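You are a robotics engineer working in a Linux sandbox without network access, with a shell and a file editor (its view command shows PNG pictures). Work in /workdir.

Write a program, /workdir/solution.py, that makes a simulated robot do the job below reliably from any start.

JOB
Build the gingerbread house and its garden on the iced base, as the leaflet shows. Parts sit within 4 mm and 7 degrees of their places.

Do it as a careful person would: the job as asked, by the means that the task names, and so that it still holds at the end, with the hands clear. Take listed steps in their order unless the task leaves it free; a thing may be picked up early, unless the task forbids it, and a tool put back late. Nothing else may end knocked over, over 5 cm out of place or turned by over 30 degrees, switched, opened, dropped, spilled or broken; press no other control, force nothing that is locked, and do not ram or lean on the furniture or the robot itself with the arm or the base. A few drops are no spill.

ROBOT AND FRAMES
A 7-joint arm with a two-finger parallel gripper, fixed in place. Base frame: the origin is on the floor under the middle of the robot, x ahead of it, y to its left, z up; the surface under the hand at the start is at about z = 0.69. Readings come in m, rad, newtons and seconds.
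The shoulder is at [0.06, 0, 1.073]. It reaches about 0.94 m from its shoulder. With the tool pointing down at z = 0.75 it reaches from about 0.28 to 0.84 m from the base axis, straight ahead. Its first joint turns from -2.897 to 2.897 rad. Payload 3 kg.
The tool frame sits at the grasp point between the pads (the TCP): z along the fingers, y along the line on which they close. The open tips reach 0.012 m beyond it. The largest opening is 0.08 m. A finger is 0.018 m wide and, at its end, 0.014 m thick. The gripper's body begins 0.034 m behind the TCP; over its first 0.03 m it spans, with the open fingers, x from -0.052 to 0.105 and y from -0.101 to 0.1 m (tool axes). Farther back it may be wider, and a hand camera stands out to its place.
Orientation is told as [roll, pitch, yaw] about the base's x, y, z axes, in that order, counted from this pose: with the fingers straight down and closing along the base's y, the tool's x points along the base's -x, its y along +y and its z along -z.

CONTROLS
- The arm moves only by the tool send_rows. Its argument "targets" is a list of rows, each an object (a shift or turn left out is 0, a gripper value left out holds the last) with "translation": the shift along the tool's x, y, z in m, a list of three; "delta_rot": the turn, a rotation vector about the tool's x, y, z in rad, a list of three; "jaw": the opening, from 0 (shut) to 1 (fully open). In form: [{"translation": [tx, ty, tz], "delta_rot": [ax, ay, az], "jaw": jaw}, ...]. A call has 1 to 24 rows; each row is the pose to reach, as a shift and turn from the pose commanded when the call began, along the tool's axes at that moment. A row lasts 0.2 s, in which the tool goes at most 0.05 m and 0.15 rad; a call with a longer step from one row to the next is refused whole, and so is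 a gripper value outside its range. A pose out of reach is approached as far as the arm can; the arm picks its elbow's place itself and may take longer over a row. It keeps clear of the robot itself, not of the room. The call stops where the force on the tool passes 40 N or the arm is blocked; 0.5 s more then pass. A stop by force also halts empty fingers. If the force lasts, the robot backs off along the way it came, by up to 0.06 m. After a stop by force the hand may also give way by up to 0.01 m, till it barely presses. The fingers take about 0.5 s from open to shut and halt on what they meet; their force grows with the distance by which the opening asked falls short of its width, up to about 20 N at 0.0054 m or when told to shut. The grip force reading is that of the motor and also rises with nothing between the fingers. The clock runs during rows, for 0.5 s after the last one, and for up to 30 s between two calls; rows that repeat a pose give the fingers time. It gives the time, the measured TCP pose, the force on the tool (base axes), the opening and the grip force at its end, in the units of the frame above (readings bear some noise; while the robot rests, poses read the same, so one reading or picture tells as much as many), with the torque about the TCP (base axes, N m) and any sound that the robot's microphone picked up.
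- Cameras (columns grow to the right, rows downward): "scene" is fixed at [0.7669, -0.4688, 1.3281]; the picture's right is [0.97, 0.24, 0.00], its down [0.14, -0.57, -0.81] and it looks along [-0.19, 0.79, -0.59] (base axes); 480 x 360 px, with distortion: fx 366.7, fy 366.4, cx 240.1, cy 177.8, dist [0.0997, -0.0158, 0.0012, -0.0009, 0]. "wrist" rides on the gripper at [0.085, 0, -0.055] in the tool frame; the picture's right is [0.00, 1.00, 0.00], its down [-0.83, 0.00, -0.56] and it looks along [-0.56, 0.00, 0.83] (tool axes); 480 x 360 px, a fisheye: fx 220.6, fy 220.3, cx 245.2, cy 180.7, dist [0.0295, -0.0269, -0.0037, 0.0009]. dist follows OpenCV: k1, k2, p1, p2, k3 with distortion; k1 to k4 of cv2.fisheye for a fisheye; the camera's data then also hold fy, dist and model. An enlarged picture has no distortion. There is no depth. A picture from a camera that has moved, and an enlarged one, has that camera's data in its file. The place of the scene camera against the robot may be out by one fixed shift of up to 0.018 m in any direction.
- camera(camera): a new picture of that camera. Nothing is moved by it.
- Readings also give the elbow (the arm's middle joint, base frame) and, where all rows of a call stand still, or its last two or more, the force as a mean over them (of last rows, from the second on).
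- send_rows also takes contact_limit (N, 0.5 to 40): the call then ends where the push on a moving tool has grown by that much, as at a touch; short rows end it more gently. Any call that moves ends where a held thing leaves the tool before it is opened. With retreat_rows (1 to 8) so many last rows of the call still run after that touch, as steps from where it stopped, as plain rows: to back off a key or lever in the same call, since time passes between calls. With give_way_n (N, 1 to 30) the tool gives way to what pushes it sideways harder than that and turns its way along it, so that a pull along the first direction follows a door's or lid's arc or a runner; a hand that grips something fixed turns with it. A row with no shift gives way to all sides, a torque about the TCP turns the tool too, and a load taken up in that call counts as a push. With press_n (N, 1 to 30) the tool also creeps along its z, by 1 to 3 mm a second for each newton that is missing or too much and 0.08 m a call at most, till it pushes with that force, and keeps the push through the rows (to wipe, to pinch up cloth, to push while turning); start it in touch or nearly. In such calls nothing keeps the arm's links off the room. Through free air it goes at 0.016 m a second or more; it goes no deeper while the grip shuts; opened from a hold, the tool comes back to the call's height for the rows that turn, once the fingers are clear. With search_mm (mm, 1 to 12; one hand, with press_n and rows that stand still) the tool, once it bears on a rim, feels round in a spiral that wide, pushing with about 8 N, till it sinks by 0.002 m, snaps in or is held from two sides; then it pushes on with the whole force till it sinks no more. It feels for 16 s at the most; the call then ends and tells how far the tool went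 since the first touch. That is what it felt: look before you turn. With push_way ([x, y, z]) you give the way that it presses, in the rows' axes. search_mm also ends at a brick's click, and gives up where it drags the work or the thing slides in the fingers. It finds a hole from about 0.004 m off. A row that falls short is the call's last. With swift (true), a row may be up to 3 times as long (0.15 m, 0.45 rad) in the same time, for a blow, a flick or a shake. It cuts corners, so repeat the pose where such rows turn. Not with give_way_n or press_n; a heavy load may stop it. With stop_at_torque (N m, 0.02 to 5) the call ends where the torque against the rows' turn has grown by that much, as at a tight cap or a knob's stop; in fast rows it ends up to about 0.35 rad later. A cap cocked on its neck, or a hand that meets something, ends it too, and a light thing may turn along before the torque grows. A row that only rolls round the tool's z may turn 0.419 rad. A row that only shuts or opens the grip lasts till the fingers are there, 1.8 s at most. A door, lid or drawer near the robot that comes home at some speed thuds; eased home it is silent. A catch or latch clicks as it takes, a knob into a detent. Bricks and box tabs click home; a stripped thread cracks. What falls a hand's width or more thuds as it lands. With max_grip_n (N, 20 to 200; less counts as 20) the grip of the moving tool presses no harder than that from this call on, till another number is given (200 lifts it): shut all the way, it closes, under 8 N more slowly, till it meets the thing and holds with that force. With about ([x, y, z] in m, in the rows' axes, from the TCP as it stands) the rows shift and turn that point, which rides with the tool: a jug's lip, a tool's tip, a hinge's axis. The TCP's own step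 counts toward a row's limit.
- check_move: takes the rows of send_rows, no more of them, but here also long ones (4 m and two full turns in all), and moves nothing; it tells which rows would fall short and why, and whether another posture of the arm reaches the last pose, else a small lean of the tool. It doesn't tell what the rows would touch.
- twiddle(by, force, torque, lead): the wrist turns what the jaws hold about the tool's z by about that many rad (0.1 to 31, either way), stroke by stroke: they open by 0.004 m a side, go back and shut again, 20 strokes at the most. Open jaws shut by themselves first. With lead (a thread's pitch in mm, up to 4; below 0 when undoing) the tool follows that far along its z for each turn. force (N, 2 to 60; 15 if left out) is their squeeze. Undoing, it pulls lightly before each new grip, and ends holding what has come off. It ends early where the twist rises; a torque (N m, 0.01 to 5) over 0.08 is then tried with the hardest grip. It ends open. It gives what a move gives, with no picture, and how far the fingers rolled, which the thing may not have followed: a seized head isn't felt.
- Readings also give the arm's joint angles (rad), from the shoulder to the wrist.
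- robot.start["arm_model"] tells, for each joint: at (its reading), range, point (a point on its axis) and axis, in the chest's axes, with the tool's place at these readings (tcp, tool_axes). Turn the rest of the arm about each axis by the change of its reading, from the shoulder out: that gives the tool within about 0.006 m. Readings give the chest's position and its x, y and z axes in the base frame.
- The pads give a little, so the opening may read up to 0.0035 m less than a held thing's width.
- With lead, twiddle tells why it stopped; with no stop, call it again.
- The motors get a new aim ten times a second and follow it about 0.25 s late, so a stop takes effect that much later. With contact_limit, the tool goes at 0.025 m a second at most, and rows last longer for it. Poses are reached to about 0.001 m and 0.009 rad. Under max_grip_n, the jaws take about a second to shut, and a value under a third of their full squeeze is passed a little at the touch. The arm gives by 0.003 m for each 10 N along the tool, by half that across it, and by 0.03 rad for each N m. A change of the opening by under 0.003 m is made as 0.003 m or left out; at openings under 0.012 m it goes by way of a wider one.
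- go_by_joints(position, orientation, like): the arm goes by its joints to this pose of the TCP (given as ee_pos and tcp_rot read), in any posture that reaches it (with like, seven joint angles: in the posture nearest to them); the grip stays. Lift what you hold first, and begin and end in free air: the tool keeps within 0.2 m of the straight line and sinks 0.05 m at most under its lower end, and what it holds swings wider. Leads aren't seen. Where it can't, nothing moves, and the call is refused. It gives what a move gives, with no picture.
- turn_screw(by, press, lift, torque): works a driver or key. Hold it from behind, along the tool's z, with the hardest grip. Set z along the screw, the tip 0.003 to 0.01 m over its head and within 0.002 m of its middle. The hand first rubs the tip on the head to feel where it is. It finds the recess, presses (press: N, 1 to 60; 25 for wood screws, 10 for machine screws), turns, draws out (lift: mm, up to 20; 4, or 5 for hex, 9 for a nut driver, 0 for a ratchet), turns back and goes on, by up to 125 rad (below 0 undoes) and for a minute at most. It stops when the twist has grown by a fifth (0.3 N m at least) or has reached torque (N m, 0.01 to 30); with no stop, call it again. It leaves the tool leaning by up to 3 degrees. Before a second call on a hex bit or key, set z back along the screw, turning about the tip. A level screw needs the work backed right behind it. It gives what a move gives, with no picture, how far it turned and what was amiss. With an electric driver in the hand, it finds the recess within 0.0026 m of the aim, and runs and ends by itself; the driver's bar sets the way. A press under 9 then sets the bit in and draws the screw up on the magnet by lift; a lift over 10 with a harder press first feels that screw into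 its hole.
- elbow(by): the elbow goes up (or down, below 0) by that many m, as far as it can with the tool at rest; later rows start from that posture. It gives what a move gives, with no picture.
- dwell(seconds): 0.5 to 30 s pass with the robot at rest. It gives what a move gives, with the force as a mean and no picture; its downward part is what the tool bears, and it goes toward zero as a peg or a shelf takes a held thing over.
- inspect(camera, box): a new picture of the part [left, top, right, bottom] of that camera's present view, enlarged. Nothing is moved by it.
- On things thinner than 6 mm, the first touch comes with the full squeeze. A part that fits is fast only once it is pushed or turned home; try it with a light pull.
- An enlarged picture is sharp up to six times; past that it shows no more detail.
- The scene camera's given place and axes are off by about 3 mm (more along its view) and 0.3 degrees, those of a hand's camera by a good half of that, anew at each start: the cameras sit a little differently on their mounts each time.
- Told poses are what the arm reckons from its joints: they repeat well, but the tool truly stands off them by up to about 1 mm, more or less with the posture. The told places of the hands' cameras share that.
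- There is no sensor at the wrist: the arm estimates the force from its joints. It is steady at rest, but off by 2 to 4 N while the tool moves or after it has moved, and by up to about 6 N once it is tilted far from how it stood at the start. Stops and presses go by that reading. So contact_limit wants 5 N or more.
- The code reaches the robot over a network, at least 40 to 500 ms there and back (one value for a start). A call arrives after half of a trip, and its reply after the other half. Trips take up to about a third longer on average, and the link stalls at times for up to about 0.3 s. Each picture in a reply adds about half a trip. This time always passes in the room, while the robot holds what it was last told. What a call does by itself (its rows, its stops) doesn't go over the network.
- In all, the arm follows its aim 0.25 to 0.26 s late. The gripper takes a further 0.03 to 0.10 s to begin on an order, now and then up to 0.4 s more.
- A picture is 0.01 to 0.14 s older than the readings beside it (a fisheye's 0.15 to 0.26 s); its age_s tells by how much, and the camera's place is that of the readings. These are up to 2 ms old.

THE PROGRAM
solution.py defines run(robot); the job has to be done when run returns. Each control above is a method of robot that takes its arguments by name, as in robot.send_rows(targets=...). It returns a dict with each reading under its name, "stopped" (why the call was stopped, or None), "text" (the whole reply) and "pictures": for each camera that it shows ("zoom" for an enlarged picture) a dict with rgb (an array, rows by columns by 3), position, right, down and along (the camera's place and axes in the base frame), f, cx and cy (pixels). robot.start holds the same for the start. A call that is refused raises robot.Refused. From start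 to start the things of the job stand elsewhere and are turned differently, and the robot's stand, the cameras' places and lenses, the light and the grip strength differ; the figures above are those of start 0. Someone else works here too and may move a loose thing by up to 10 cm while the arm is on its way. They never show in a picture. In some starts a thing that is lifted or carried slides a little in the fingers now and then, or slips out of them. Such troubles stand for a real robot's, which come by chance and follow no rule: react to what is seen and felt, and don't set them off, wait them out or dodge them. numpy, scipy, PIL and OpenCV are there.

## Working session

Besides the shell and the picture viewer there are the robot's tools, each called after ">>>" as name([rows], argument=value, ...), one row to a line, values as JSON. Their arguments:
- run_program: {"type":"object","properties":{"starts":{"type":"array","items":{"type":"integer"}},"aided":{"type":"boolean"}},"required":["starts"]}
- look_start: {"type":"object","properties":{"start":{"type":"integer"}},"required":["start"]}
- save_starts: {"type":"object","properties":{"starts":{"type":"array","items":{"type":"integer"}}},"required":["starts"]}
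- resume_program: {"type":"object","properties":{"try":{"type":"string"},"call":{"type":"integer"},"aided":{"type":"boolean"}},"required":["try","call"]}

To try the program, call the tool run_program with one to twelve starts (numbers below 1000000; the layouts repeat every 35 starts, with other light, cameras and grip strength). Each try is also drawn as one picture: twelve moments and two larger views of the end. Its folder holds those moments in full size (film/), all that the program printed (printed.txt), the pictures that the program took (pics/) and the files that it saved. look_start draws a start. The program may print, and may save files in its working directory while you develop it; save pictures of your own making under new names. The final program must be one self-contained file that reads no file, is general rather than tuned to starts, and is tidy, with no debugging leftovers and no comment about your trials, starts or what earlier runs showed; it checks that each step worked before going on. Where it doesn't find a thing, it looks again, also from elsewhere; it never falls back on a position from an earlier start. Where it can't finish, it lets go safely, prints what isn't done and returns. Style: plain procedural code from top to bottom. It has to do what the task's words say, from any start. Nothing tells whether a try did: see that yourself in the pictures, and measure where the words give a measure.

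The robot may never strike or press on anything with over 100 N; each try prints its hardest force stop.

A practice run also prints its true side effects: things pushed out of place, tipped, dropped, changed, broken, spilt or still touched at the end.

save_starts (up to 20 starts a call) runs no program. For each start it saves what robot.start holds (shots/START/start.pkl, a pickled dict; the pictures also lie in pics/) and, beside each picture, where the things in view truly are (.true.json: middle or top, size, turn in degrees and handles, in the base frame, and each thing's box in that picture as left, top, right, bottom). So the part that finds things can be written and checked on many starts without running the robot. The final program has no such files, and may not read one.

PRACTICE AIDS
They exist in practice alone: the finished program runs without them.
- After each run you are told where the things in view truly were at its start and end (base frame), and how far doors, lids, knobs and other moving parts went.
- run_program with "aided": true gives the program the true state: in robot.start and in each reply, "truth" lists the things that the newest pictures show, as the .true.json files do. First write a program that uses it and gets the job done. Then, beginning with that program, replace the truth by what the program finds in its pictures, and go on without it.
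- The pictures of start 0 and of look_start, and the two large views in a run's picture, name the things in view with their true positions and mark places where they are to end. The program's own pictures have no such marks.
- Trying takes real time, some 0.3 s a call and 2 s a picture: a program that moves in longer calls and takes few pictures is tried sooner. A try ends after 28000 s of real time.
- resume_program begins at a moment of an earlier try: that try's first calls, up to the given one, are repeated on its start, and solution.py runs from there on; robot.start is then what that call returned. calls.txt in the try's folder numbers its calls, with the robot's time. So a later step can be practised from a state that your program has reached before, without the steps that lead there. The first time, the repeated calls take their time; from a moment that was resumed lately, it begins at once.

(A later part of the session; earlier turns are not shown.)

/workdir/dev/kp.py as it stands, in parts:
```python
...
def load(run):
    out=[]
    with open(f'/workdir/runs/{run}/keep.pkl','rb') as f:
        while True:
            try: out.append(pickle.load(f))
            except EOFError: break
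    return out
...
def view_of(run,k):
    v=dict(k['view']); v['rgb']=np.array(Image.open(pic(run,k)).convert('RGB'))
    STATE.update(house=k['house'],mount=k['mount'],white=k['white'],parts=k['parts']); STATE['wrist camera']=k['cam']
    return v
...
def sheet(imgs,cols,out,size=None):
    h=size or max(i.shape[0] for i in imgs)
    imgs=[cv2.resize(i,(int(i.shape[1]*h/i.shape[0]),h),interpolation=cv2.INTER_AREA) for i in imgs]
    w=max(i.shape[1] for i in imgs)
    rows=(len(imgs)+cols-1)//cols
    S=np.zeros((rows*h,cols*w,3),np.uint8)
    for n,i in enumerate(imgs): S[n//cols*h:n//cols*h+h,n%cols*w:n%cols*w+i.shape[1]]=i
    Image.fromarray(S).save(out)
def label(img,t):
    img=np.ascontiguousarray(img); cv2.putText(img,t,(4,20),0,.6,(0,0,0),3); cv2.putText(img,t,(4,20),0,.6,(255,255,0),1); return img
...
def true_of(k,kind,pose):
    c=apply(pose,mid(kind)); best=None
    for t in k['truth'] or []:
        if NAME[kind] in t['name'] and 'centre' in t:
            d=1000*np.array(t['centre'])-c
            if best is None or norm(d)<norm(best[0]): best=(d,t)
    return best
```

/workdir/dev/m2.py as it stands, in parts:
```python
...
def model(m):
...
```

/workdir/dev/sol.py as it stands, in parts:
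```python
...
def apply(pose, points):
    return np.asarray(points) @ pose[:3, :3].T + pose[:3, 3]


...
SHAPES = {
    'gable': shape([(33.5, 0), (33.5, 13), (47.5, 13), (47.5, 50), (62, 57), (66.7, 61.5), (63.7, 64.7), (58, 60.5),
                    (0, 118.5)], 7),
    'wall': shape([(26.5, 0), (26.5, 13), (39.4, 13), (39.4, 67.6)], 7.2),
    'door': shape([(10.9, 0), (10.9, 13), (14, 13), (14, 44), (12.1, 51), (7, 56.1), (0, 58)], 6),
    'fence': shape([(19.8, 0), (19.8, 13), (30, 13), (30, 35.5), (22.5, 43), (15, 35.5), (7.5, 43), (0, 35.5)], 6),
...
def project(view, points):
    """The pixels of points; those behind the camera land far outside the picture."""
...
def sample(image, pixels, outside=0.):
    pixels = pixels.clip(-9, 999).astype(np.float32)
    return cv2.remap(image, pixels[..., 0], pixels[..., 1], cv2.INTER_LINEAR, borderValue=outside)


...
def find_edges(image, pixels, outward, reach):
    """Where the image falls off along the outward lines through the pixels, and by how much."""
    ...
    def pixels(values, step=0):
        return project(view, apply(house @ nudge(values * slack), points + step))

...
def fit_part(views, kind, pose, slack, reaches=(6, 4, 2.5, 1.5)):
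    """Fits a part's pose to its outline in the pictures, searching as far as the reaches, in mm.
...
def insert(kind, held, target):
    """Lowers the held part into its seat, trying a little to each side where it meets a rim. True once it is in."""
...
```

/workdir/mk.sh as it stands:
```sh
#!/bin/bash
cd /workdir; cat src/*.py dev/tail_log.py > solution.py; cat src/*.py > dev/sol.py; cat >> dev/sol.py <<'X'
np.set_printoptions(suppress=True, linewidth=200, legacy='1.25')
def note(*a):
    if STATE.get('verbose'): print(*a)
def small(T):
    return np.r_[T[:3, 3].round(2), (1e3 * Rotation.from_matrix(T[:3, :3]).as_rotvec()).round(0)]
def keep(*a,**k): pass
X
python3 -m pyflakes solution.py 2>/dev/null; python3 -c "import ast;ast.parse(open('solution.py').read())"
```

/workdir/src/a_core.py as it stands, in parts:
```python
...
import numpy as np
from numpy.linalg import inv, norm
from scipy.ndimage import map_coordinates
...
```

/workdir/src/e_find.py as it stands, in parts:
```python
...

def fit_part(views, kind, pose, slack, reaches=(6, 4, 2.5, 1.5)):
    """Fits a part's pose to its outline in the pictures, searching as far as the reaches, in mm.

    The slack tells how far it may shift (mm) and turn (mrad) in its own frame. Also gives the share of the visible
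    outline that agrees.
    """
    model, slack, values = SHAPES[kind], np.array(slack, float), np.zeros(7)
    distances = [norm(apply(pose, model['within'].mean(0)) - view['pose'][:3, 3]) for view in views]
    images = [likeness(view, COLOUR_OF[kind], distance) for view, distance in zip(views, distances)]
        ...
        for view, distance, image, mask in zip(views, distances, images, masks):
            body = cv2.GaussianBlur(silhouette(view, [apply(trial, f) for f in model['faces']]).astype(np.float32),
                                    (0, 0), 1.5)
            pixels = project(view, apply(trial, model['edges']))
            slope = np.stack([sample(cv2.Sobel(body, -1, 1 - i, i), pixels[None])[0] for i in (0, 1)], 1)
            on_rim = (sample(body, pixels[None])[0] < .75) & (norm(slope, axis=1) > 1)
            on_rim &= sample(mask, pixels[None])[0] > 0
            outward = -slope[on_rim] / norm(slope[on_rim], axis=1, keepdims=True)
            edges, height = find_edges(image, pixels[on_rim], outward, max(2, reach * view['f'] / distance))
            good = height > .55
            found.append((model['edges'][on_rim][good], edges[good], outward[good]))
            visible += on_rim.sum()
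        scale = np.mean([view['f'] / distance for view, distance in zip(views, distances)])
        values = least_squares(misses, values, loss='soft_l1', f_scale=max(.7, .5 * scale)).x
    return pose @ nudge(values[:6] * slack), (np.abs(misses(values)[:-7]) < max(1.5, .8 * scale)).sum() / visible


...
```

```bash
cd /workdir && cat dev/kp.py dev/show.py dev/t10.py dev/t9.py dev/slips.py dev/t5.py dev/t8.py dev/kit.py; ls runs/013_start0; head -c 1500 runs/013_start0/calls.txt
```

```text
import pickle,sys,glob,json,numpy as np,cv2
sys.path.insert(0,'/workdir/dev')
from sol import *
from PIL import Image
def load(run):
    out=[]
    with open(f'/workdir/runs/{run}/keep.pkl','rb') as f:
        while True:
            try: out.append(pickle.load(f))
            except EOFError: break
    return out
_M={}
def pic(run,k):
    if run not in _M:
        calls=[int(l.split()[0]) for l in open(f'/workdir/runs/{run}/calls.txt') if l.split()[0].isdigit() and l.split()[3] in('camera','inspect')]
        fs=sorted([f for f in glob.glob(f'/workdir/runs/{run}/pics/*.png') if not f.split('/')[-1].startswith('000_')],key=lambda f:int(f.split('/')[-1].split('_')[0]))
        assert len(calls)==len(fs),(len(calls),len(fs))
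        _M[run]=dict(zip(calls,fs))
    return _M[run][k['call']]
def view_of(run,k):
    v=dict(k['view']); v['rgb']=np.array(Image.open(pic(run,k)).convert('RGB'))
    STATE.update(house=k['house'],mount=k['mount'],white=k['white'],parts=k['parts']); STATE['wrist camera']=k['cam']
    return v
def draw(v,kind,pose,col=(0,255,255),img=None):
    img=v['rgb'].copy() if img is None else img
    for f in SHAPES[kind]['faces']:
        px=project(v,apply(pose,f)).clip(-3000,3000)
        cv2.polylines(img,[(px*16).astype(np.int32)],True,col,1,cv2.LINE_AA,4)
    return img
def sheet(imgs,cols,out,size=None):
    h=size or max(i.shape[0] for i in imgs)
    imgs=[cv2.resize(i,(int(i.shape[1]*h/i.shape[0]),h),interpolation=cv2.INTER_AREA) for i in imgs]
    w=max(i.shape[1] for i in imgs)
    rows=(len(imgs)+cols-1)//cols
    S=np.zeros((rows*h,cols*w,3),np.uint8)
    for n,i in enumerate(imgs): S[n//cols*h:n//cols*h+h,n%cols*w:n%cols*w+i.shape[1]]=i
    Image.fromarray(S).save(out)
def label(img,t):
    img=np.ascontiguousarray(img); cv2.putText(img,t,(4,20),0,.6,(0,0,0),3); cv2.putText(img,t,(4,20),0,.6,(255,255,0),1); return img
def rims(v,house,img,col=(255,0,0)):
    for p in project(v,apply(house,base_rims()[0])):
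        cv2.circle(img,(int(p[0]*16),int(p[1]*16)),12,col,-1,cv2.LINE_AA,4)
    return img
NAME={'gable':'gable','wall':'house wall','door':'door','fence':'fence','tree foot':'tree foot','tree top':'tree top','roof panel':'roof','ridge stick':'stick','post':'post','red gumdrop':'red gum','yellow gumdrop':'yellow gum','purple gumdrop':'purple gum'}
def mid(kind):
    b=SHAPES[kind]['skin']; return (b.min(0)+b.max(0))/2
def true_of(k,kind,pose):
    c=apply(pose,mid(kind)); best=None
    for t in k['truth'] or []:
        if NAME[kind] in t['name'] and 'centre' in t:
            d=1000*np.array(t['centre'])-c
            if best is None or norm(d)<norm(best[0]): best=(d,t)
    return best
import sys; sys.path.insert(0,'/workdir/dev')
from kp import *
run=sys.argv[1]; lo,hi=int(sys.argv[2]),int(sys.argv[3]); ims=[]
labels=sys.argv[4].split(',') if len(sys.argv)>4 and sys.argv[4] else None
for k in load(run):
    if lo<=k['call']<=hi and (not labels or k['label'] in labels):
        v=view_of(run,k); im=v['rgb'].copy()
        pose=v['tool']@k['held'] if 'held' in k else k.get('pose',k.get('target'))
        if pose is not None and 'kind' in k:
            im=draw(v,k['kind'],pose); r=true_of(k,k['kind'],pose)
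            if r: print(k['call'],k['label'],k['kind'],(v['tool'][:3,:3].T@r[0]).round(1),'tilt',r[1]['tilt'],'gap',round(v['gap'],1))
        ims.append(label(im,k['label']+' %d'%k['call']))
sheet(ims,int(sys.argv[5]) if len(sys.argv)>5 else 4,'/tmp/a.png',int(sys.argv[6]) if len(sys.argv)>6 else 330)
import sys; sys.path.insert(0,'/workdir/dev')
from kp import *
import collections
R=collections.defaultdict(list)
for run in sys.argv[1:]:
    run=run.rstrip('/').split('/')[-1]
    K=load(run)
    for i,k in enumerate(K):
        if k['label']=='look':
            kind=k['kind']; v=view_of(run,k)
            p,share=fit_part([v],kind,k['before'],(5,5,0,0,0,200),(6,4,2.5,1.5,1))
            r=true_of(k,kind,p)
            if not r or norm(r[0])>20 or r[1]['tilt']>3: R[kind].append([np.nan]*3+[share]); continue
            e=k['house'][:3,:3].T@r[0]
            dy=(heading(p)-r[1]['yaw']+90)%180-90
            R[kind].append([e[0],e[1],0 if SHAPES[kind]['round'] else dy,share])
for kind,x in R.items():
    x=np.array(x)
    if np.isnan(x[:,0]).all(): x=np.nan_to_num(x)
    print('%-14s n=%2d mean'%(kind,len(x)),np.nanmean(x,0).round(2),'sd',np.nanstd(x,0).round(2),'max',np.nanmax(abs(x[:,:3]),0).round(1),'min share %.2f'%x[:,3].min())
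import sys; sys.path.insert(0,'/workdir/dev')
from kp import *
for run in sys.argv[1:]:
    K=load(run); print(run)
    ims=[]
    for i,k in enumerate(K):
        if k['label']=='hover':
            vs=[view_of(run,k)]+[view_of(run,q) for q in K[i+1:i+3] if q['label']=='hover scene']
            T=k['view']['tool']; kind=k['kind']; pose=T@k['held']
            r=true_of(K[i+2],kind,pose)
            slack=(2,2,2,50,50,10) if kind=='door' or SHAPES[kind]['round'] else (2,.2,2,3,50,3)
            if kind=='door': slack=(.2,2,2,50,3,3)
            line='%-14s'%kind+(' true %-18s'%(T[:3,:3].T@r[0]).round(1) if r and norm(r[0])<30 else ' '*24)
            for use in (vs[:1],vs):
                p,share=fit_part(use,kind,pose,slack,(5,3,2,1.5,1))
                d=T[:3,:3].T@(apply(p,mid(kind))-apply(pose,mid(kind)))
                a=np.degrees(Rotation.from_matrix((inv(T)@p@inv(pose)@T)[:3,:3]).as_rotvec()[1])
                line+=' | %-18s %5.1f s%.2f'%(d.round(1),a,share)
            print(line)
            for v in vs: ims.append(draw(v,kind,p))
    sheet(ims,8,'/tmp/%s.png'%run,220)
import sys; sys.path.insert(0,'/workdir/dev')
from kp import *
n=0
for run in sys.argv[1:]:
    run=run.rstrip('/').split('/')[-1]
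    try: K=load(run)
    except Exception: continue
    for k in K:
        if k['label'] in('lifted','lead','hover scene'):
            pose=k['view']['tool']@k['held']
            r=true_of(k,k['kind'],pose)
            want=np.degrees(np.arccos(min(1,pose[2,2])))
            cur=(k['view']['tool'][:3,:3].T@r[0],r[1]['tilt']-want) if r and norm(r[0])<30 else None
            if k['label']=='lifted': first=cur
            if k['label']=='hover scene' and cur and first:
                n+=1
                if norm(cur[0]-first[0])>1.9 or abs(cur[1]-first[1])>1.6 or norm(cur[0])>2.7 or abs(cur[1])>2.1:
                    print(run,k['call'],'%-12s'%k['kind'],first[0].round(1),round(first[1],1),'->',cur[0].round(1),round(cur[1],1),'gravity',(-k['view']['tool'][2,:3]).round(1))
print(n,'carries')
from kit import *
import time,sys,io,contextlib
np.set_printoptions(suppress=True,linewidth=150,legacy='1.25')
for s in map(int,sys.argv[1:]):
    d=load_survey(s);H=STATE['house'];V=d['views'];STATE['parts']=[]
    t0=time.time();b=io.StringIO()
    with contextlib.redirect_stdout(b): search(V,[k for _,k,_ in STEPS])
    print(s,round(time.time()-t0,1),b.getvalue().replace('\n',' ').replace(', ',' '))
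    o=[]
    for p in STATE['parts']:
        e=shift(335,-95.5,0)@inv(H)@p['pose']
        c=[(x,y) for k,x,y in KIT if k==p['kind']] or [(0,0)];x,y=min(c,key=lambda c:np.hypot(c[0]-e[0,3],c[1]-e[1,3]))
        o.append(f"{p['kind'][:3]}({e[0,3]-x:.1f},{e[1,3]-y:.1f},{0 if SHAPES[p['kind']]['round'] else (heading(e)+90)%180-90:.0f})"+(f"pink{p['pink']:.3f}" if p['kind']=='gable' else ''))
    print('   ',len(o),*o)
    pickle.dump(STATE['parts'],open(f'parts{s}.pkl','wb'))
from kit import *
import sys,time
for s in map(int,sys.argv[1:]):
    H=STATE['house']=true_house(s);STATE['aim']=pose_of([450,100,950,0,0])
    STATE['parts']=[dict(kind=k,pose=kit_pose(H,x,y),placed=False,pink=.4*(x==0)) for k,x,y in KIT+[('yellow gumdrop',103,-254)]]
    for name,kind,place in STEPS:
        t0=time.time();part=choose(name,kind);log=[]
        import sol;sol.note=lambda *a:log.append(a)
        pl=next(plans(part,H@place),None)
        if pl is None: print(s,name,'NO PLAN');
        else:
            g,a,b=pl;A,B=spot_of(a@g),spot_of(b@g)
            print(s,f'{name:17}',g[:3,3].round(),'tilt',round(A[4]),round(B[4]),'tw',round(A[3]-bearing(A)),round(B[3]-bearing(B)),'yawH',round(B[3]-heading(H)),'str',round(stretch(A)),round(stretch(B)),log[-1][-2:],round(time.time()-t0,1))
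            STATE['aim']=b@g
        part['pose']=H@place;part['placed']=True
from sol import *
import pickle,json
KIT=[('gable',0,0),('gable',120,-75),('door',130,15),('wall',0,-135),('wall',120,-160),('fence',0,-205),('fence',120,-225),('tree foot',535,10),('tree foot',625,10),('tree top',535,-55),('tree top',625,-55),('post',710,10),('post',710,-55),('roof panel',540,-170),('roof panel',655,-170),('red gumdrop',445,-285),('purple gumdrop',495,-285),('ridge stick',335,-285)]
def true_house(s):
    s%=35
    g=[t for c in('scene','wrist') for t in json.load(open(f'/workdir/shots/{s}/pics/000_{c}.true.json'))['things'] if t['name']=='heart gable'][0]
    return shift(g['centre'][0]*1e3,g['centre'][1]*1e3,720)@turn('z',g['yaw'])@shift(335,-95.5,0)
def kit_pose(H,x,y): return H@shift(x-335,y+95.5,MAT)
def load_survey(s):
    d=pickle.load(open(f'/workdir/runs/011_start{s}/survey.pkl','rb'));STATE.update(d['state'])
    H=STATE['house'];STATE['house']=shift(*H[:2,3],719.8)@turn('z',round(heading(H)/45)*45)
    if s in(8,9): STATE['mount']['wrist']=np.array({8:[-0.2,-0.1,0.1,1.3,-0.5,0],9:[-0.6,-1.1,0,0.6,2.7,0.8]}[s])
    STATE['mount']={k:nudge(m) for k,m in STATE['mount'].items()}
    for v in d['views']: v['tool']=v['pose']@inv(STATE['wrist camera']);v['gap']=80
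    return d
calls.txt
film
film.png
keep.pkl
log.txt
pics
printed.txt
solution.py
1 3.8 s send_rows
2 4.1 s check_move
3 6.8 s send_rows
4 7.0 s camera
5 8.7 s inspect
6 9.1 s check_move
7 12.5 s send_rows
8 12.7 s inspect
9 13.3 s check_move
10 15.2 s send_rows
11 15.4 s inspect
12 15.8 s check_move
13 18.5 s send_rows
14 18.7 s inspect
15 19.1 s check_move
16 22.6 s send_rows
17 22.8 s inspect
18 23.2 s check_move
19 26.4 s send_rows
20 26.6 s inspect
21 26.9 s check_move
22 28.7 s send_rows
23 28.9 s inspect
24 29.3 s check_move
25 33.5 s send_rows
26 33.6 s camera
27 34.0 s camera
28 35.8 s inspect
29 36.1 s check_move
30 38.5 s send_rows
31 38.8 s camera
32 39.1 s check_move
33 41.5 s send_rows
34 41.7 s camera
35 42.0 s check_move
36 44.7 s send_rows
37 44.9 s camera
38 45.2 s check_move
39 47.5 s send_rows
40 47.7 s camera
41 48.0 s check_move
42 50.4 s send_rows
43 50.6 s camera
44 50.9 s check_move
45 55.2 s send_rows
46 55.4 s camera
47 55.7 s check_move
48 58.0 s send_rows
49 58.2 s camera
50 58.5 s check_move
51 60.9 s send_rows
52 61.1 s camera
53 61.4 s check_move
54 64.2 s send_rows
55 64.4 s camera
56 64.8 s check_move
57 67.0 s send_rows
58 67.2 s camera
59 67.5 s check_move
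60 69.9 s send_rows
61 70.1 s camera
62 85.2 s elbow
63 85.4 s check_move
64 85.6 s check_move
65 88.5 s send_rows
66 88.8 s inspect
67 89.3 s check_move
68 91.5 s send_rows
69 91.7 s inspect
70 94.3 s send_rows
71 95.2 s send_rows
72 96.1 s send_rows
73 97.0 s send_rows
74 97.9 s send_rows
75 99.5 s send_rows
76 101.2 s send_rows
77 106.1 s inspect
78 109.5 s send_row
```

View /workdir/start0/pics/000_scene.png

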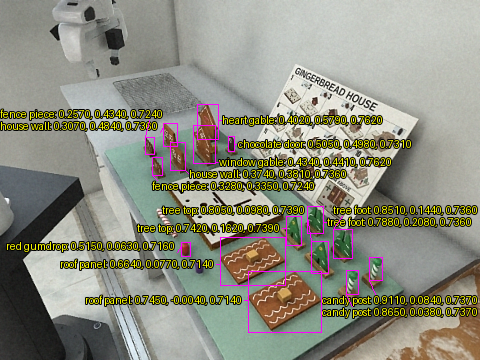

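View /workdir/runs/013_start0/film.png

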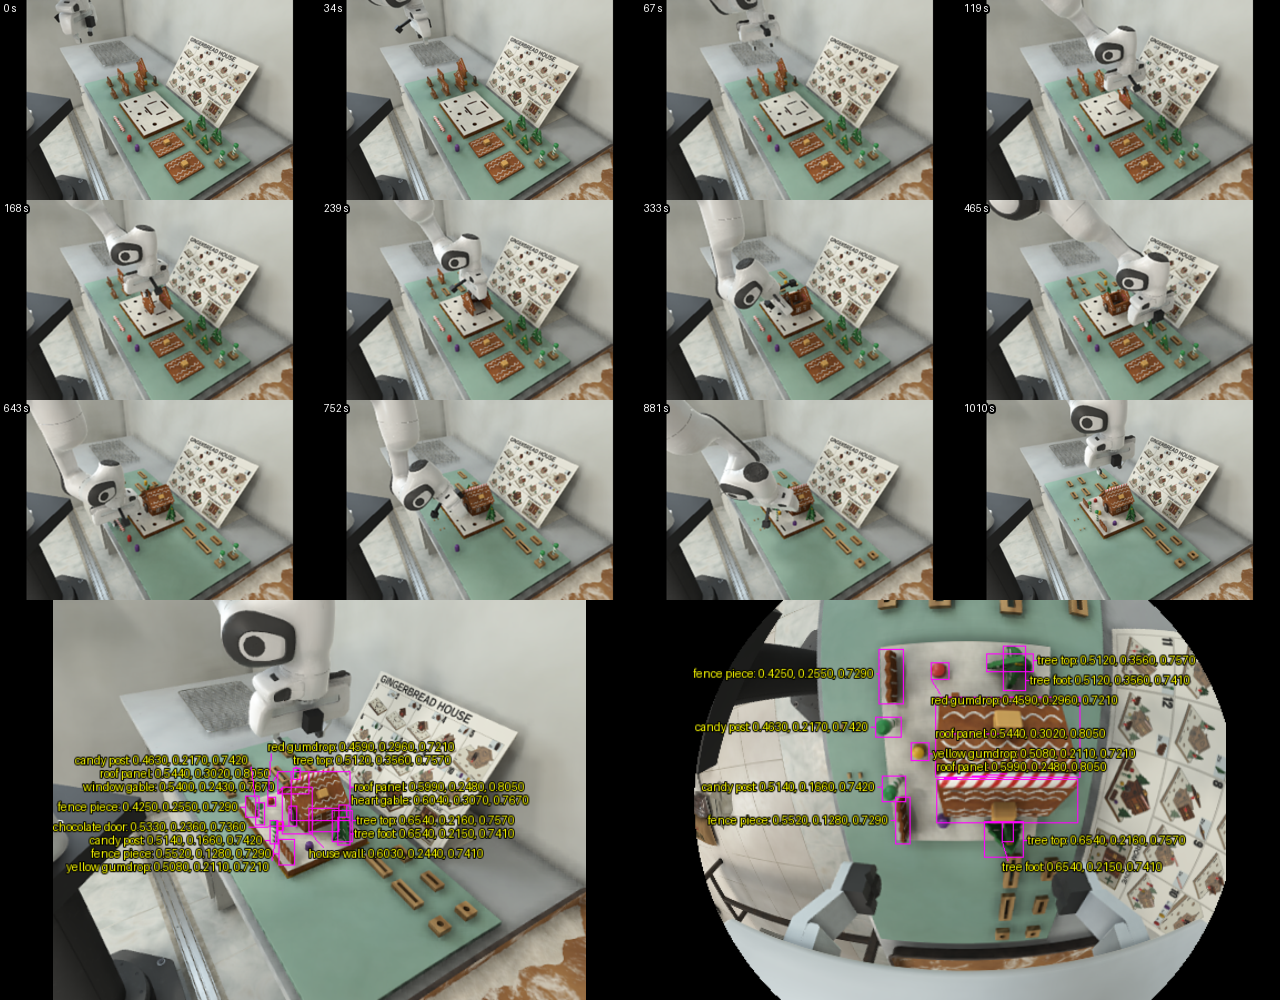

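```bash
cd /workdir && cut -c1-190 runs/013_start11/log.txt | head -150; cat runs/013_start10/printed.txt | head; tail -3 runs/013_start10/calls.txt; cat runs/013_start10/log.txt | tail
```

```text
  #13 send_rows: None {'mean force': [0.49, -1.91, 1.55], 'out of reach, approached as far as the arm can': 'row 10 (row 10: the arm is stretched; short by 0.003 m and 0.017 rad)'}
gable [0.86, 0.55, 0.09, 0.1]
wall [0.54, 0.48, 0.16, 0.13]
door [0.42, 0.05, 0.19, 0.05]
fence [0.86, 0.78, 0.23, 0.21]
tree foot [0.79, 0.82, 0.31, 0.28]
tree top [0.57, 0.55, 0.07, 0.06]
roof panel [0.58, 0.6, 0.15, 0.17]
ridge stick [0.97, 0.51, 0.5, 0.27]
post [0.78, 0.76]
red gumdrop [0.92]
yellow gumdrop [0.87]
purple gumdrop [0.93]
===== heart gable 0 84.8
plan 0.1 0 1 1 room 10.5 10.5
look 1.0 [  0.05  -1.24   0.     0.    -0.   -17.  ]
plan 0.0 0 1 1 room 10.5 10.5
spots [402. 649. 796. 135.   0.] [603. 378. 801. 135.   0.]
grip [ 0.33 -0.11  0.39  3.   -1.    4.  ] 7.3 21.6 [0.1, -0.8, 1.1] [0.922, 0.949, 0.218, 1.356, -0.236, 0.859, -1.148]
carried True 6.8999999999999995 [0.429, 0.661, 0.195, 1.761, -0.183, 0.735, -1.635]
hover True [-0.61 -0.58 21.09 -1.    3.   -1.  ] [-0.8, -1.7, 0.3]
insert (0, 0) [-0.57  0.05 -0.21 -1.    2.   -1.  ] False [-0.8, -0.1, 3.1] [-0.02, 0.09, -0.17] 7.3
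base [ 0.39 -0.88  0.    0.    0.    0.  ] 510 510
===== window gable 0 136.7
plan 0.0 0 1 1 room 10.5 10.5
look 0.95 [ 0.85 -0.82  0.    0.    0.    3.  ]
plan 0.0 0 1 1 room 10.5 10.5
spots [435. 511. 796. 135.   0.] [540. 314. 801. 135.   0.]
grip [ 0.17 -0.48  0.24  3.    5.    1.  ] 7.3 21.7 [-0.2, -1.8, 0.2] [0.686, 0.682, 0.26, 1.868, -0.288, 0.628, -1.232]
carried True 7.3 [0.337, 0.457, 0.236, 2.128, -0.204, 0.579, -1.634]
hover True [-0.63  0.36 20.78  2.    1.   -1.  ] [-0.3, -0.4, -0.1]
insert (0, 0) [-1.08 -0.55  0.38  0.    3.   -1.  ] False [1.9, -1.7, 5.0] [0.13, 0.11, -0.2] 7.3
base [ 0.34 -0.32  0.    0.    0.    0.  ] 414 414
===== left wall 0 192.6
plan 1.6 6 1 0 room 10.4 10.3
look 0.99 [-1.19  1.12  0.    0.    0.    6.  ]
plan 1.6 6 1 0 room 10.4 10.3
spots [373. 452. 761. 135.   0.] [540. 377. 766.  45.   0.]
grip [ 0.14  0.15 -0.62  5.    5.   -2.  ] 7.6 22.5 [-0.1, -1.8, 0.4] [0.583, 0.614, 0.335, 2.162, -0.483, 0.433, -1.054]
carried True 7.6 [0.452, 0.475, 0.22, 1.981, -0.162, 0.707, -0.536]
hover True [ 0.44 -0.1  20.59 -1.   -2.    3.  ] [0.6, -1.6, 0.4]
insert (0, 0) [ 0.39  0.48 -0.31 -1.   -1.    3.  ] False [0.3, -0.9, 1.5] [0.07, 0.06, -0.28] 7.6
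base [ 0.3  -0.24  0.    0.    0.    1.  ] 352 352
===== right wall 0 251.9
plan 2.2 6 1 0 room 10.4 10.3
look 0.99 [-0.93 -0.2   0.    0.    0.    2.  ]
plan 1.6 6 1 0 room 10.4 10.3
spots [306. 554. 761. 135.   0.] [603. 315. 766.  45.   0.]
grip [0.62 0.15 0.47 1.   2.   1.  ] 7.6 22.3 [0.1, -1.6, 1.0] [0.728, 0.745, 0.412, 1.939, -0.539, 0.567, -0.852]
carried True 7.6 [0.307, 0.515, 0.23, 1.92, -0.18, 0.728, -0.67]
hover True [ 0.62 -0.34 21.6  -1.   -1.    3.  ] [-0.3, 0.2, 0.8]
  #172 send_rows: stopped in row 14: the force on the tool changed by as much  {}
insert (0, 0) [-0.54  0.15  0.    1.    1.    3.  ] True [-0.9, -1.4, 2.4] [0.25, -0.08, -0.26] 7.6
base [ 0.23 -0.19  0.    0.    0.   -0.  ] 304 304
===== door 0 310.9
plan 9.5 22 0 1 room 10.0 8.2
look 0.63 [ 0.64  0.86  0.    0.   -0.   58.  ]
plan 8.7 22 0 1 room 10.0 8.2
spots [497. 560. 739. 225.  30.] [525. 299. 744. 225.  30.]
grip [ 0.03  0.93 -0.45 -3.   -0.    3.  ] 26.1 22.0 [0.3, -0.7, -0.2] [0.634, 0.967, 0.195, 1.632, -1.379, 0.122, -1.878]
carried True 26.1 [0.778, 0.675, -0.405, 2.384, -0.778, -0.552, -2.604]
hover True [-0.4  -0.1  20.53 -0.    1.   -2.  ] [1.0, 0.5, 0.2]
insert (0, 0) [-0.38  0.23 -0.45 -2.    1.   -2.  ] False [1.1, 0.0, 4.7] [-0.07, 0.32, 0.05] 26.1
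base [ 0.23 -0.62  0.    0.    0.    0.  ] 320 320
===== left tree foot 0 371.9
plan 5.4 3 1 1 room 8.0 10.0
look 1.0 [-0.83 -2.36  0.    0.    0.   -2.  ]
plan 3.8 3 1 1 room 8.0 10.0
spots [787. 278. 749. 135.   0.] [511. 427. 754. 135.   0.]
grip [ 0.44  0.2  -0.16  3.    3.    4.  ] 5.6 21.6 [1.0, 1.8, 0.0] [0.253, 1.236, 0.206, 0.939, -0.236, 0.981, -1.902]
carried True 5.6 [0.492, 0.675, 0.265, 1.913, -0.307, 0.59, -1.396]
hover True [-0.02 -0.38 20.4  -3.   -0.   -3.  ] [-0.6, -1.3, 0.6]
  #235 send_rows: stopped in row 14: the force on the tool changed by as much  {}
insert (0, 0) [ 0.07  0.11  0.1  -3.   -0.   -3.  ] True [-0.8, -1.4, 1.0] [0.17, -0.19, -0.06] 5.6
base [ 0.28 -0.7   0.    0.    0.    0.  ] 232 233
===== right tree foot 0 428.6
plan 9.0 43 1 0 room 10.0 10.0
  #242 check: would fall short: row 4, 5, 6, 7 (row 4: the arm is stretched; short by 0.032 m and 0.524 rad; another posture of the ar
plan 9.1 46 1 0 room 10.0 10.0
  #243 check: would fall short: row 4, 5, 6, 7 (row 4: the arm is stretched; short by 0.032 m and 0.524 rad; another posture of the ar
plan 9.1 42 1 0 room 10.0 10.0
  #244 check: would fall short: row 4, 5, 6, 7 (row 4: the arm is stretched; short by 0.035 m and 0.524 rad; another posture of the ar
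plan 9.3 45 1 0 room 10.0 10.0
  #245 check: would fall short: row 4, 5, 6, 7 (row 4: the arm is stretched; short by 0.034 m and 0.524 rad; another posture of the ar
plan 10.1 31 1 0 room 10.0 10.0
  #246 check: would fall short: row 4, 5, 6, 7 (row 4: the arm is stretched; short by 0.024 m and 0.401 rad; another posture of the ar
plan 10.2 50 0 1 room 10.0 9.7
look 1.0 [ 0.69 -1.64  0.    0.    0.    6.  ]
plan 8.3 50 0 1 room 10.0 9.7
  #252 check: would fall short: row 6, 7 (row 6: joint 2, 7 at its end (1 is at the shoulder); short by 0.023 m and 1.833 rad; another
plan 8.5 48 0 1 room 9.6 9.7
  #253 check: would fall short: row 6, 7 (row 6: joint 2, 7 at its end (1 is at the shoulder); short by 0.024 m and 1.833 rad; another
plan 8.6 51 0 1 room 10.0 9.7
  #254 check: would fall short: row 6, 7 (row 6: joint 2, 7 at its end (1 is at the shoulder); short by 0.023 m and 1.833 rad; another
plan 8.8 53 0 1 room 10.0 9.7
  #255 check: would fall short: row 6, 7 (row 6: joint 2, 7 at its end (1 is at the shoulder); short by 0.022 m and 1.833 rad; another
plan 9.4 38 0 1 room 9.9 9.7
  #256 check: would fall short: row 6, 7 (row 6: joint 2, 7 at its end (1 is at the shoulder); short by 0.023 m and 1.78 rad; another 
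plan 9.5 43 1 0 room 10.0 10.0
  #257 check: would fall short: row 1, 2, 3, 4, 5, 6, 7, 8 (row 1: the arm is stretched; short by 0.009 m and 0.279 rad; another postu
plan 9.6 41 0 1 room 10.0 9.8
  #258 check: would fall short: row 6, 7 (row 6: joint 2, 7 at its end (1 is at the shoulder); short by 0.023 m and 1.78 rad; another 
plan 9.7 42 1 0 room 9.6 10.0
  #259 check: would fall short: row 1, 2, 3, 4, 5, 6, 7, 8 (row 1: the arm is stretched; short by 0.01 m and 0.279 rad; another postur
plan 9.8 39 0 1 room 10.0 9.8
  #260 check: would fall short: row 6, 7 (row 6: joint 2, 7 at its end (1 is at the shoulder); short by 0.024 m and 1.78 rad; another 
plan 9.8 45 1 0 room 10.0 10.0
  #261 check: would fall short: row 1, 2, 3, 4, 5, 6, 7, 8 (row 1: the arm is stretched; short by 0.009 m and 0.262 rad; another postu
plan 10.0 46 1 0 room 10.0 10.0
  #262 check: would fall short: row 1, 2, 3, 4, 5, 6, 7, 8 (row 1: the arm is stretched; short by 0.009 m and 0.279 rad; another postu
plan 10.0 52 0 1 room 9.7 9.7
  #263 check: would fall short: row 6, 7 (row 6: joint 2, 7 at its end (1 is at the shoulder); short by 0.025 m and 1.833 rad; another
plan 10.6 27 0 0 room 9.4 10.0
spots [852. 214. 749. -45. -22.] [653. 286. 754. -45. -22.]
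grip [-0.69 -0.21 -0.24 -2.   -1.    3.  ] 5.6 23.1 [-1.6, -2.1, 0.0] [0.49, 1.395, -0.387, 0.747, 0.026, 0.876, 1.215]
carried True 5.6 [0.995, 0.808, -0.522, 1.847, -0.024, 0.49, 1.433]
hover True [ 0.23 -0.16 21.71  3.    0.    2.  ] [-0.5, -1.5, 1.5]
insert (0, 0) [ 0.83 -0.15  0.31  3.   -4.    0.  ] False [2.6, -1.3, 4.9] [0.15, 0.25, -0.12] 5.6
base [ 0.38 -0.23  0.    0.    0.    0.  ] 218 218
===== left tree top 0 495.6
plan 1.1 1 0 0 room 10.0 8.0
look 1.0 [-0.85 -1.73  0.    0.    0.   15.  ]
plan 1.1 1 0 0 room 10.0 8.0
spots [742. 233. 764. -45.  -0.] [511. 427. 782.  45.   0.]
grip [-0.38  0.55  0.08  2.    3.    3.  ] 5.6 22.4 [0.1, -0.8, -0.6] [0.52, 0.979, -0.244, 1.401, 0.283, 0.799, 0.965]
carried True 5.6 [0.73, 0.51, 0.03, 1.943, -0.021, 0.689, -0.012]
hover True [-0.36  0.39 62.04  1.   -1.   -2.  ] [-0.5, -1.8, 0.0]
insert (0, 0) [ 0.52  0.01  9.14  1.   -1.   -2.  ] False [-0.4, -0.9, 0.1] [0.2, 0.0, -0.07] 5.6
base [ 0.52 -0.29  0.    0.    0.    1.  ] 261 261
===== right tree top 0 551.1
plan 3.8 5 0 0 room 10.0 9.0
look 0.94 [-0.08 -1.67  0.    0.    0.   11.  ]
plan 3.1 9 0 0 room 10.0 7.6
spots [806. 169. 764. -44. -22.] [653. 286. 782.  45. -22.]
grip [ 0.04 -0.21 -0.72  2.   -3.    2.  ] 5.6 21.9 [-0.2, 0.0, 0.0] [0.621, 1.101, -0.469, 1.346, 0.098, 0.597, 1.126]
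carried True 5.6 [0.065, 0.564, 0.365, 2.058, -0.148, 0.197, -0.302]
hover True [-0.38  0.05 62.45  2.   -0.   -4.  ] [0.8, -0.3, -0.1]
insert (0, 0) [-0.07 -0.33  9.25  2.   -0.   -4.  ] False [-0.2, 0.3, -0.2] [-0.02, 0.03, -0.16] 5.6
base [ 0.25 -0.35  0.    0.    0.    1.  ] 262 262
===== left roof panel 0 611.7
plan 0.6 0 1 1 room 8.4 8.4
look 1.0 [-1.99 -0.29 -0.    0.   -0.    1.  ]
plan 0.0 0 1 1 room 8.4 8.4
spots [664. 148. 725. 135.   0.] [539. 379. 812. 135.  45.]
grip [ 0.19  0.1  -0.45  2.   -1.   -2.  ] 20.5 21.8 [0.2, -0.3, 1.2] [-0.169, 0.862, 0.4, 1.838, -0.59, 0.56, -1.745]
carried True 20.5 [0.564, 0.654, 0.361, 1.862, -1.161, 1.168, -0.707]
hover True [ 0.08 -0.28 15.11  2.    4.   -3.  ] [-0.2, -0.7, 1.1]
insert (0, 0) [-0.5  -0.45  0.17  0.    1.   -1.  ] False [-0.5, 1.2, 2.6] [0.0, 0.48, -0.08] 20.5
base [ 0.11 -0.61  0.    0.    0.    0.  ] 246 246
===== right roof panel 0 659.6
60 85.8 s check_move
61 88.3 s send_rows
62 88.8 s camera
gable [0.87, 0.1, 0.45, 0.23]
wall [0.58, 0.5, 0.18, 0.13]
door [0.46, 0.22, 0.18, 0.06]
fence [0.84, 0.83, 0.2, 0.2]
tree foot [0.79, 0.78, 0.34, 0.26]
tree top [0.53, 0.52, 0.05]
roof panel [0.7, 0.67, 0.2, 0.18]
ridge stick [0.97, 0.5, 0.49, 0.27]
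post [0.84, 0.81]
red gumdrop [0.93]
```

```bash
cd /workdir && cat > dev/t13.py <<'E'
import sys; sys.path.insert(0,'/workdir/dev')
from kp import *
kind=sys.argv[1]; ims=[]
for run in sys.argv[2:]:
    run=run.rstrip('/').split('/')[-1]
    for k in load(run):
        if k['label']=='look' and k['kind']==kind:
            v=view_of(run,k)
            p,share=fit_part([v],kind,k['before'],(5,5,0,0,0,200),(6,4,2.5,1.5,1))
            im=v['rgb'].copy()
            r=true_of(k,kind,p)
            px=project(v,apply(p,SHAPES[kind]['edges']))
            for q in px: cv2.circle(im,(int(q[0]*16),int(q[1]*16)),10,(0,255,255),-1,cv2.LINE_AA,4)
            lo=(px.min(0)-25).clip(0).astype(int); hi=(px.max(0)+25).astype(int); c=(lo+hi)//2; h=max(hi-lo)//2
            crop=lambda a:a[max(0,c[1]-h):c[1]+h,max(0,c[0]-h):c[0]+h]
            ims+=[label(cv2.resize(crop(v['rgb']),(240,240)),run[4:]),label(cv2.resize(crop(im),(240,240)),'%.2f %s'%(share,(p[:3,:3].T@r[0])[:2].round(1) if r else ''))]
sheet(ims,6,'/tmp/a.png',240)
E
python3 dev/t13.py door runs/012_start[18] runs/013_start{0,2,3,4,6,7,9,11,12,13}
```

```text
(no output)
```

View /tmp/a.png

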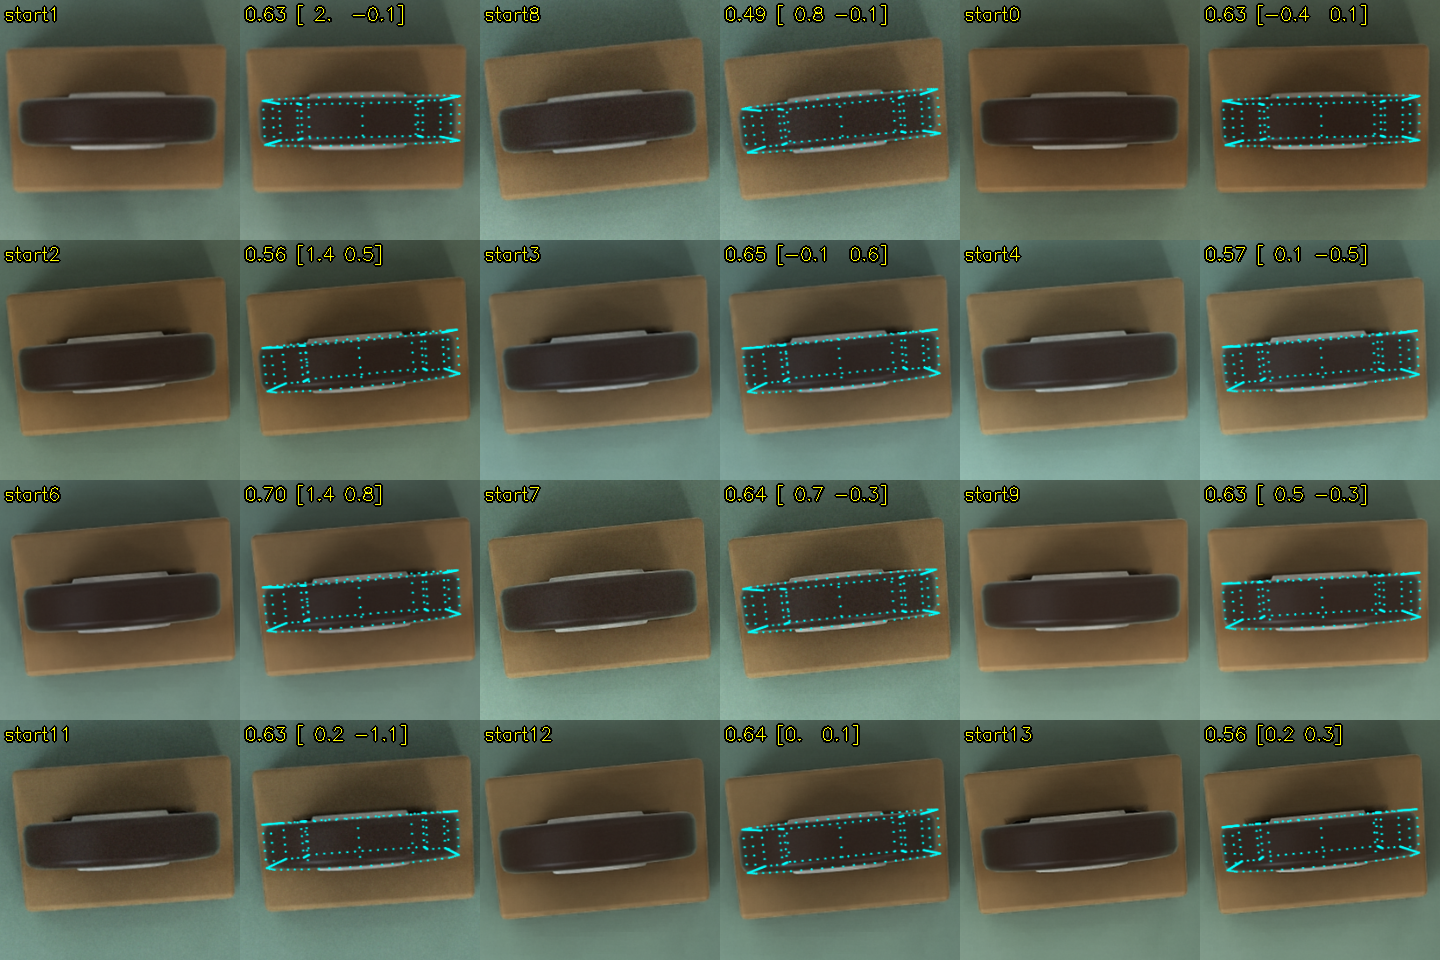

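```bash
cd /workdir && echo 'runs/012_start1 runs/012_start8 runs/013_start0 runs/013_start2 runs/013_start3 runs/013_start4 runs/013_start6 runs/013_start7 runs/013_start9 runs/013_start11 runs/013_start12 runs/013_start13' > dev/R13 && python3 dev/t10.py $(cat dev/R13) && python3 - <<'E'
import re
s=open('src/e_find.py').read()
s=s.replace('''def fit_part(views''','''def find_outline(view, image, pixels, outward, reach, scale):
    """Where, along the outward lines through the pixels, a contrast ends a stretch of the part's colour.

    The reach is in mm, the scale in pixels for each mm. Also tells on which lines there is such a place.
    """
    step = max(scale / 5, .5)
    steps = step * np.arange(-int(reach * scale / step) - 10, int(reach * scale / step) + 11)
    lines = pixels[:, None] + steps[:, None] * outward[:, None]
    like, logs = sample(image, lines), np.log(sample(view['rgb'], lines) + 8.)
    windows = sliding_window_view(like, 7, axis=1)
    ends = windows[:, :-10].max(2) - .7 * windows[:, 10:].min(2)
    contrast = norm(logs[:, 10:-6] - logs[:, 6:-10], axis=2)
    steps = steps[8:-8]
    rating = ends * np.minimum(contrast, .5) ** .5 * (1 - .3 * np.abs(steps) / steps[-1]) + contrast / 20
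    rows, peak = np.arange(len(lines)), rating.argmax(1)
    near = np.abs(steps - steps[peak, None]) < 3.5 * step
    weight = np.maximum(contrast - (contrast * near).max(1, keepdims=True) / 2, 0) * near + 1e-9
    offset = (weight * steps).sum(1) / weight.sum(1)
    return pixels + offset[:, None] * outward, (ends[rows, peak] > .5) & (contrast[rows, peak] > .1)


def fit_part(views''')
s=s.replace('''            edges, height = find_edges(image, pixels[on_rim], outward, max(2, reach * view['f'] / distance))
            good = height > .55
''','''            if not on_rim.any():
                found.append((model['edges'][:0], pixels[:0], outward))
                continue
            edges, good = find_outline(view, image, pixels[on_rim], outward, reach, view['f'] / distance)
''')
open('src/e_find.py','w').write(s)
s=open('src/a_core.py').read()
s=s.replace("from numpy.linalg","from numpy.lib.stride_tricks import sliding_window_view\nfrom numpy.linalg")
open('src/a_core.py','w').write(s)
E
./mk.sh; echo; python3 dev/t10.py $(cat dev/R13)
```

```text
gable          n=24 mean [-0.9   0.06 -0.02  0.97] sd [0.98 0.41 0.08 0.02] max [2.9 1.2 0.2] min share 0.94
wall           n=24 mean [ 0.14  0.17 -0.04  0.99] sd [0.41 0.44 0.08 0.  ] max [0.9 1.1 0.2] min share 0.99
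door           n=12 mean [-0.56 -0.    0.26  0.61] sd [0.69 0.51 0.24 0.05] max [2.  1.1 0.7] min share 0.49
tree foot      n= 9 mean [-0.04  0.03 -0.01  1.  ] sd [0.74 0.73 0.14 0.  ] max [1.4 1.4 0.3] min share 0.99
tree top       n= 9 mean [-0.23 -0.31  0.08  0.94] sd [0.64 0.57 0.4  0.06] max [1.4 1.5 0.7] min share 0.81
roof panel     n=10 mean [-0.05 -0.11 -0.03  1.  ] sd [0.54 0.42 0.07 0.  ] max [0.9 0.8 0.1] min share 1.00
red gumdrop    n= 5 mean [0.06 0.4  0.   0.98] sd [0.45 0.54 0.   0.  ] max [0.7 1.1 0. ] min share 0.98
yellow gumdrop n= 7 mean [0.  0.  0.  0.9] sd [0.  0.  0.  0.1] max [0. 0. 0.] min share 0.73
purple gumdrop n= 7 mean [0.  0.  0.  0.9] sd [0.   0.   0.   0.02] max [0. 0. 0.] min share 0.86
post           n=14 mean [-0.23 -0.52  0.    0.98] sd [0.77 0.48 0.   0.  ] max [1.8 1.5 0. ] min share 0.98
fence          n=21 mean [ 0.21  0.19 -0.05  0.98] sd [0.63 0.59 0.12 0.01] max [1.7 1.3 0.2] min share 0.94
ridge stick    n= 4 mean [0.   0.   0.   0.82] sd [0.   0.   0.   0.02] max [0. 0. 0.] min share 0.79

gable          n=24 mean [-0.81 -0.09 -0.05  0.98] sd [1.1  0.42 0.08 0.02] max [3.3 1.1 0.2] min share 0.95
wall           n=24 mean [ 0.13  0.17 -0.04  0.99] sd [0.41 0.44 0.07 0.  ] max [0.9 1.  0.2] min share 0.99
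door           n=12 mean [-0.23 -0.04  0.05  0.94] sd [0.66 0.47 0.13 0.04] max [1.5 1.  0.3] min share 0.86
tree foot      n= 9 mean [-0.03 -0.04 -0.02  1.  ] sd [0.74 0.72 0.2  0.  ] max [1.3 1.3 0.4] min share 0.99
tree top       n= 9 mean [-0.   -0.41  0.31  0.93] sd [0.6  0.53 0.81 0.08] max [0.9 1.5 2.5] min share 0.74
roof panel     n=10 mean [-0.01 -0.15 -0.02  1.  ] sd [0.52 0.42 0.08 0.  ] max [0.9 0.8 0.1] min share 1.00
red gumdrop    n= 5 mean [0.12 0.63 0.   0.91] sd [0.43 0.52 0.   0.01] max [0.6 1.4 0. ] min share 0.88
yellow gumdrop n= 7 mean [0.   0.   0.   0.87] sd [0.   0.   0.   0.04] max [0. 0. 0.] min share 0.81
purple gumdrop n= 7 mean [0.   0.   0.   0.91] sd [0.   0.   0.   0.04] max [0. 0. 0.] min share 0.84
post           n=14 mean [-0.34 -0.63  0.    0.98] sd [0.74 0.54 0.   0.01] max [1.8 1.8 0. ] min share 0.94
fence          n=21 mean [ 0.23  0.17 -0.04  0.99] sd [0.58 0.59 0.1  0.01] max [1.3 1.3 0.2] min share 0.98
ridge stick    n= 4 mean [0.   0.   0.   0.88] sd [0.   0.   0.   0.02] max [0. 0. 0.] min share 0.86
```

```bash
cd /workdir && cat > dev/t14.py <<'E'
import sys; sys.path.insert(0,'/workdir/dev')
from kp import *
ims=[]
for run in sys.argv[1:]:
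    run=run.rstrip('/').split('/')[-1]
    for k in [k for k in load(run) if k['label']=='look' and k['kind']=='gable'][1:2]:
            kind='gable'
            v=view_of(run,k)
            p,share=fit_part([v],kind,k['before'],(5,5,0,0,0,200),(6,4,2.5,1.5,1))
            im=v['rgb'].copy()
            r=true_of(k,kind,p)
            px=project(v,apply(p,SHAPES[kind]['edges']))
            for q in px: cv2.circle(im,(int(q[0]*16),int(q[1]*16)),6,(0,255,255),-1,cv2.LINE_AA,4)
            print(run,(k['house'][:3,:3].T@r[0]).round(1),r[1]['size'], im.shape)
            lo=(px.min(0)-25).clip(0).astype(int); hi=(px.max(0)+25).astype(int)
            crop=lambda a:np.ascontiguousarray(np.rot90(a[lo[1]:hi[1],lo[0]:hi[0]]))
            ims+=[cv2.resize(crop(v['rgb']),(1400,160)),label(cv2.resize(crop(im),(1400,160)),'%.2f %s'%(share,(p[:3,:3].T@r[0])[:2].round(1) if r else ''))]
sheet(ims[:8],1,'/tmp/a.png',160)
E
python3 dev/t14.py $(cat dev/R13)
```

```text
012_start1 [-3.3 -0.4  0.8] [0.136, 0.008, 0.119] (480, 480, 3)
012_start8 [-2.4 -0.7  1.1] [0.136, 0.008, 0.119] (480, 480, 3)
013_start0 [ 0.3 -0.6  1. ] [0.136, 0.008, 0.119] (480, 480, 3)
013_start2 [-1.6 -0.3  0.9] [0.136, 0.008, 0.119] (480, 480, 3)
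013_start3 [-1.7 -0.2  1.5] [0.136, 0.008, 0.119] (480, 480, 3)
013_start4 [-2.   0.3  1.4] [0.136, 0.008, 0.119] (480, 480, 3)
013_start6 [-0.3 -0.7  0.8] [0.136, 0.008, 0.119] (480, 480, 3)
013_start7 [-2.2  0.   0.9] [0.136, 0.008, 0.119] (480, 480, 3)
013_start9 [-0.9  0.1  1.1] [0.136, 0.008, 0.119] (480, 480, 3)
013_start11 [-0.3  0.4  1.9] [0.136, 0.008, 0.119] (480, 480, 3)
013_start12 [-1.8  0.   0.8] [0.136, 0.008, 0.119] (480, 480, 3)
013_start13 [-2.5  0.4  1.9] [0.136, 0.008, 0.119] (480, 480, 3)
```

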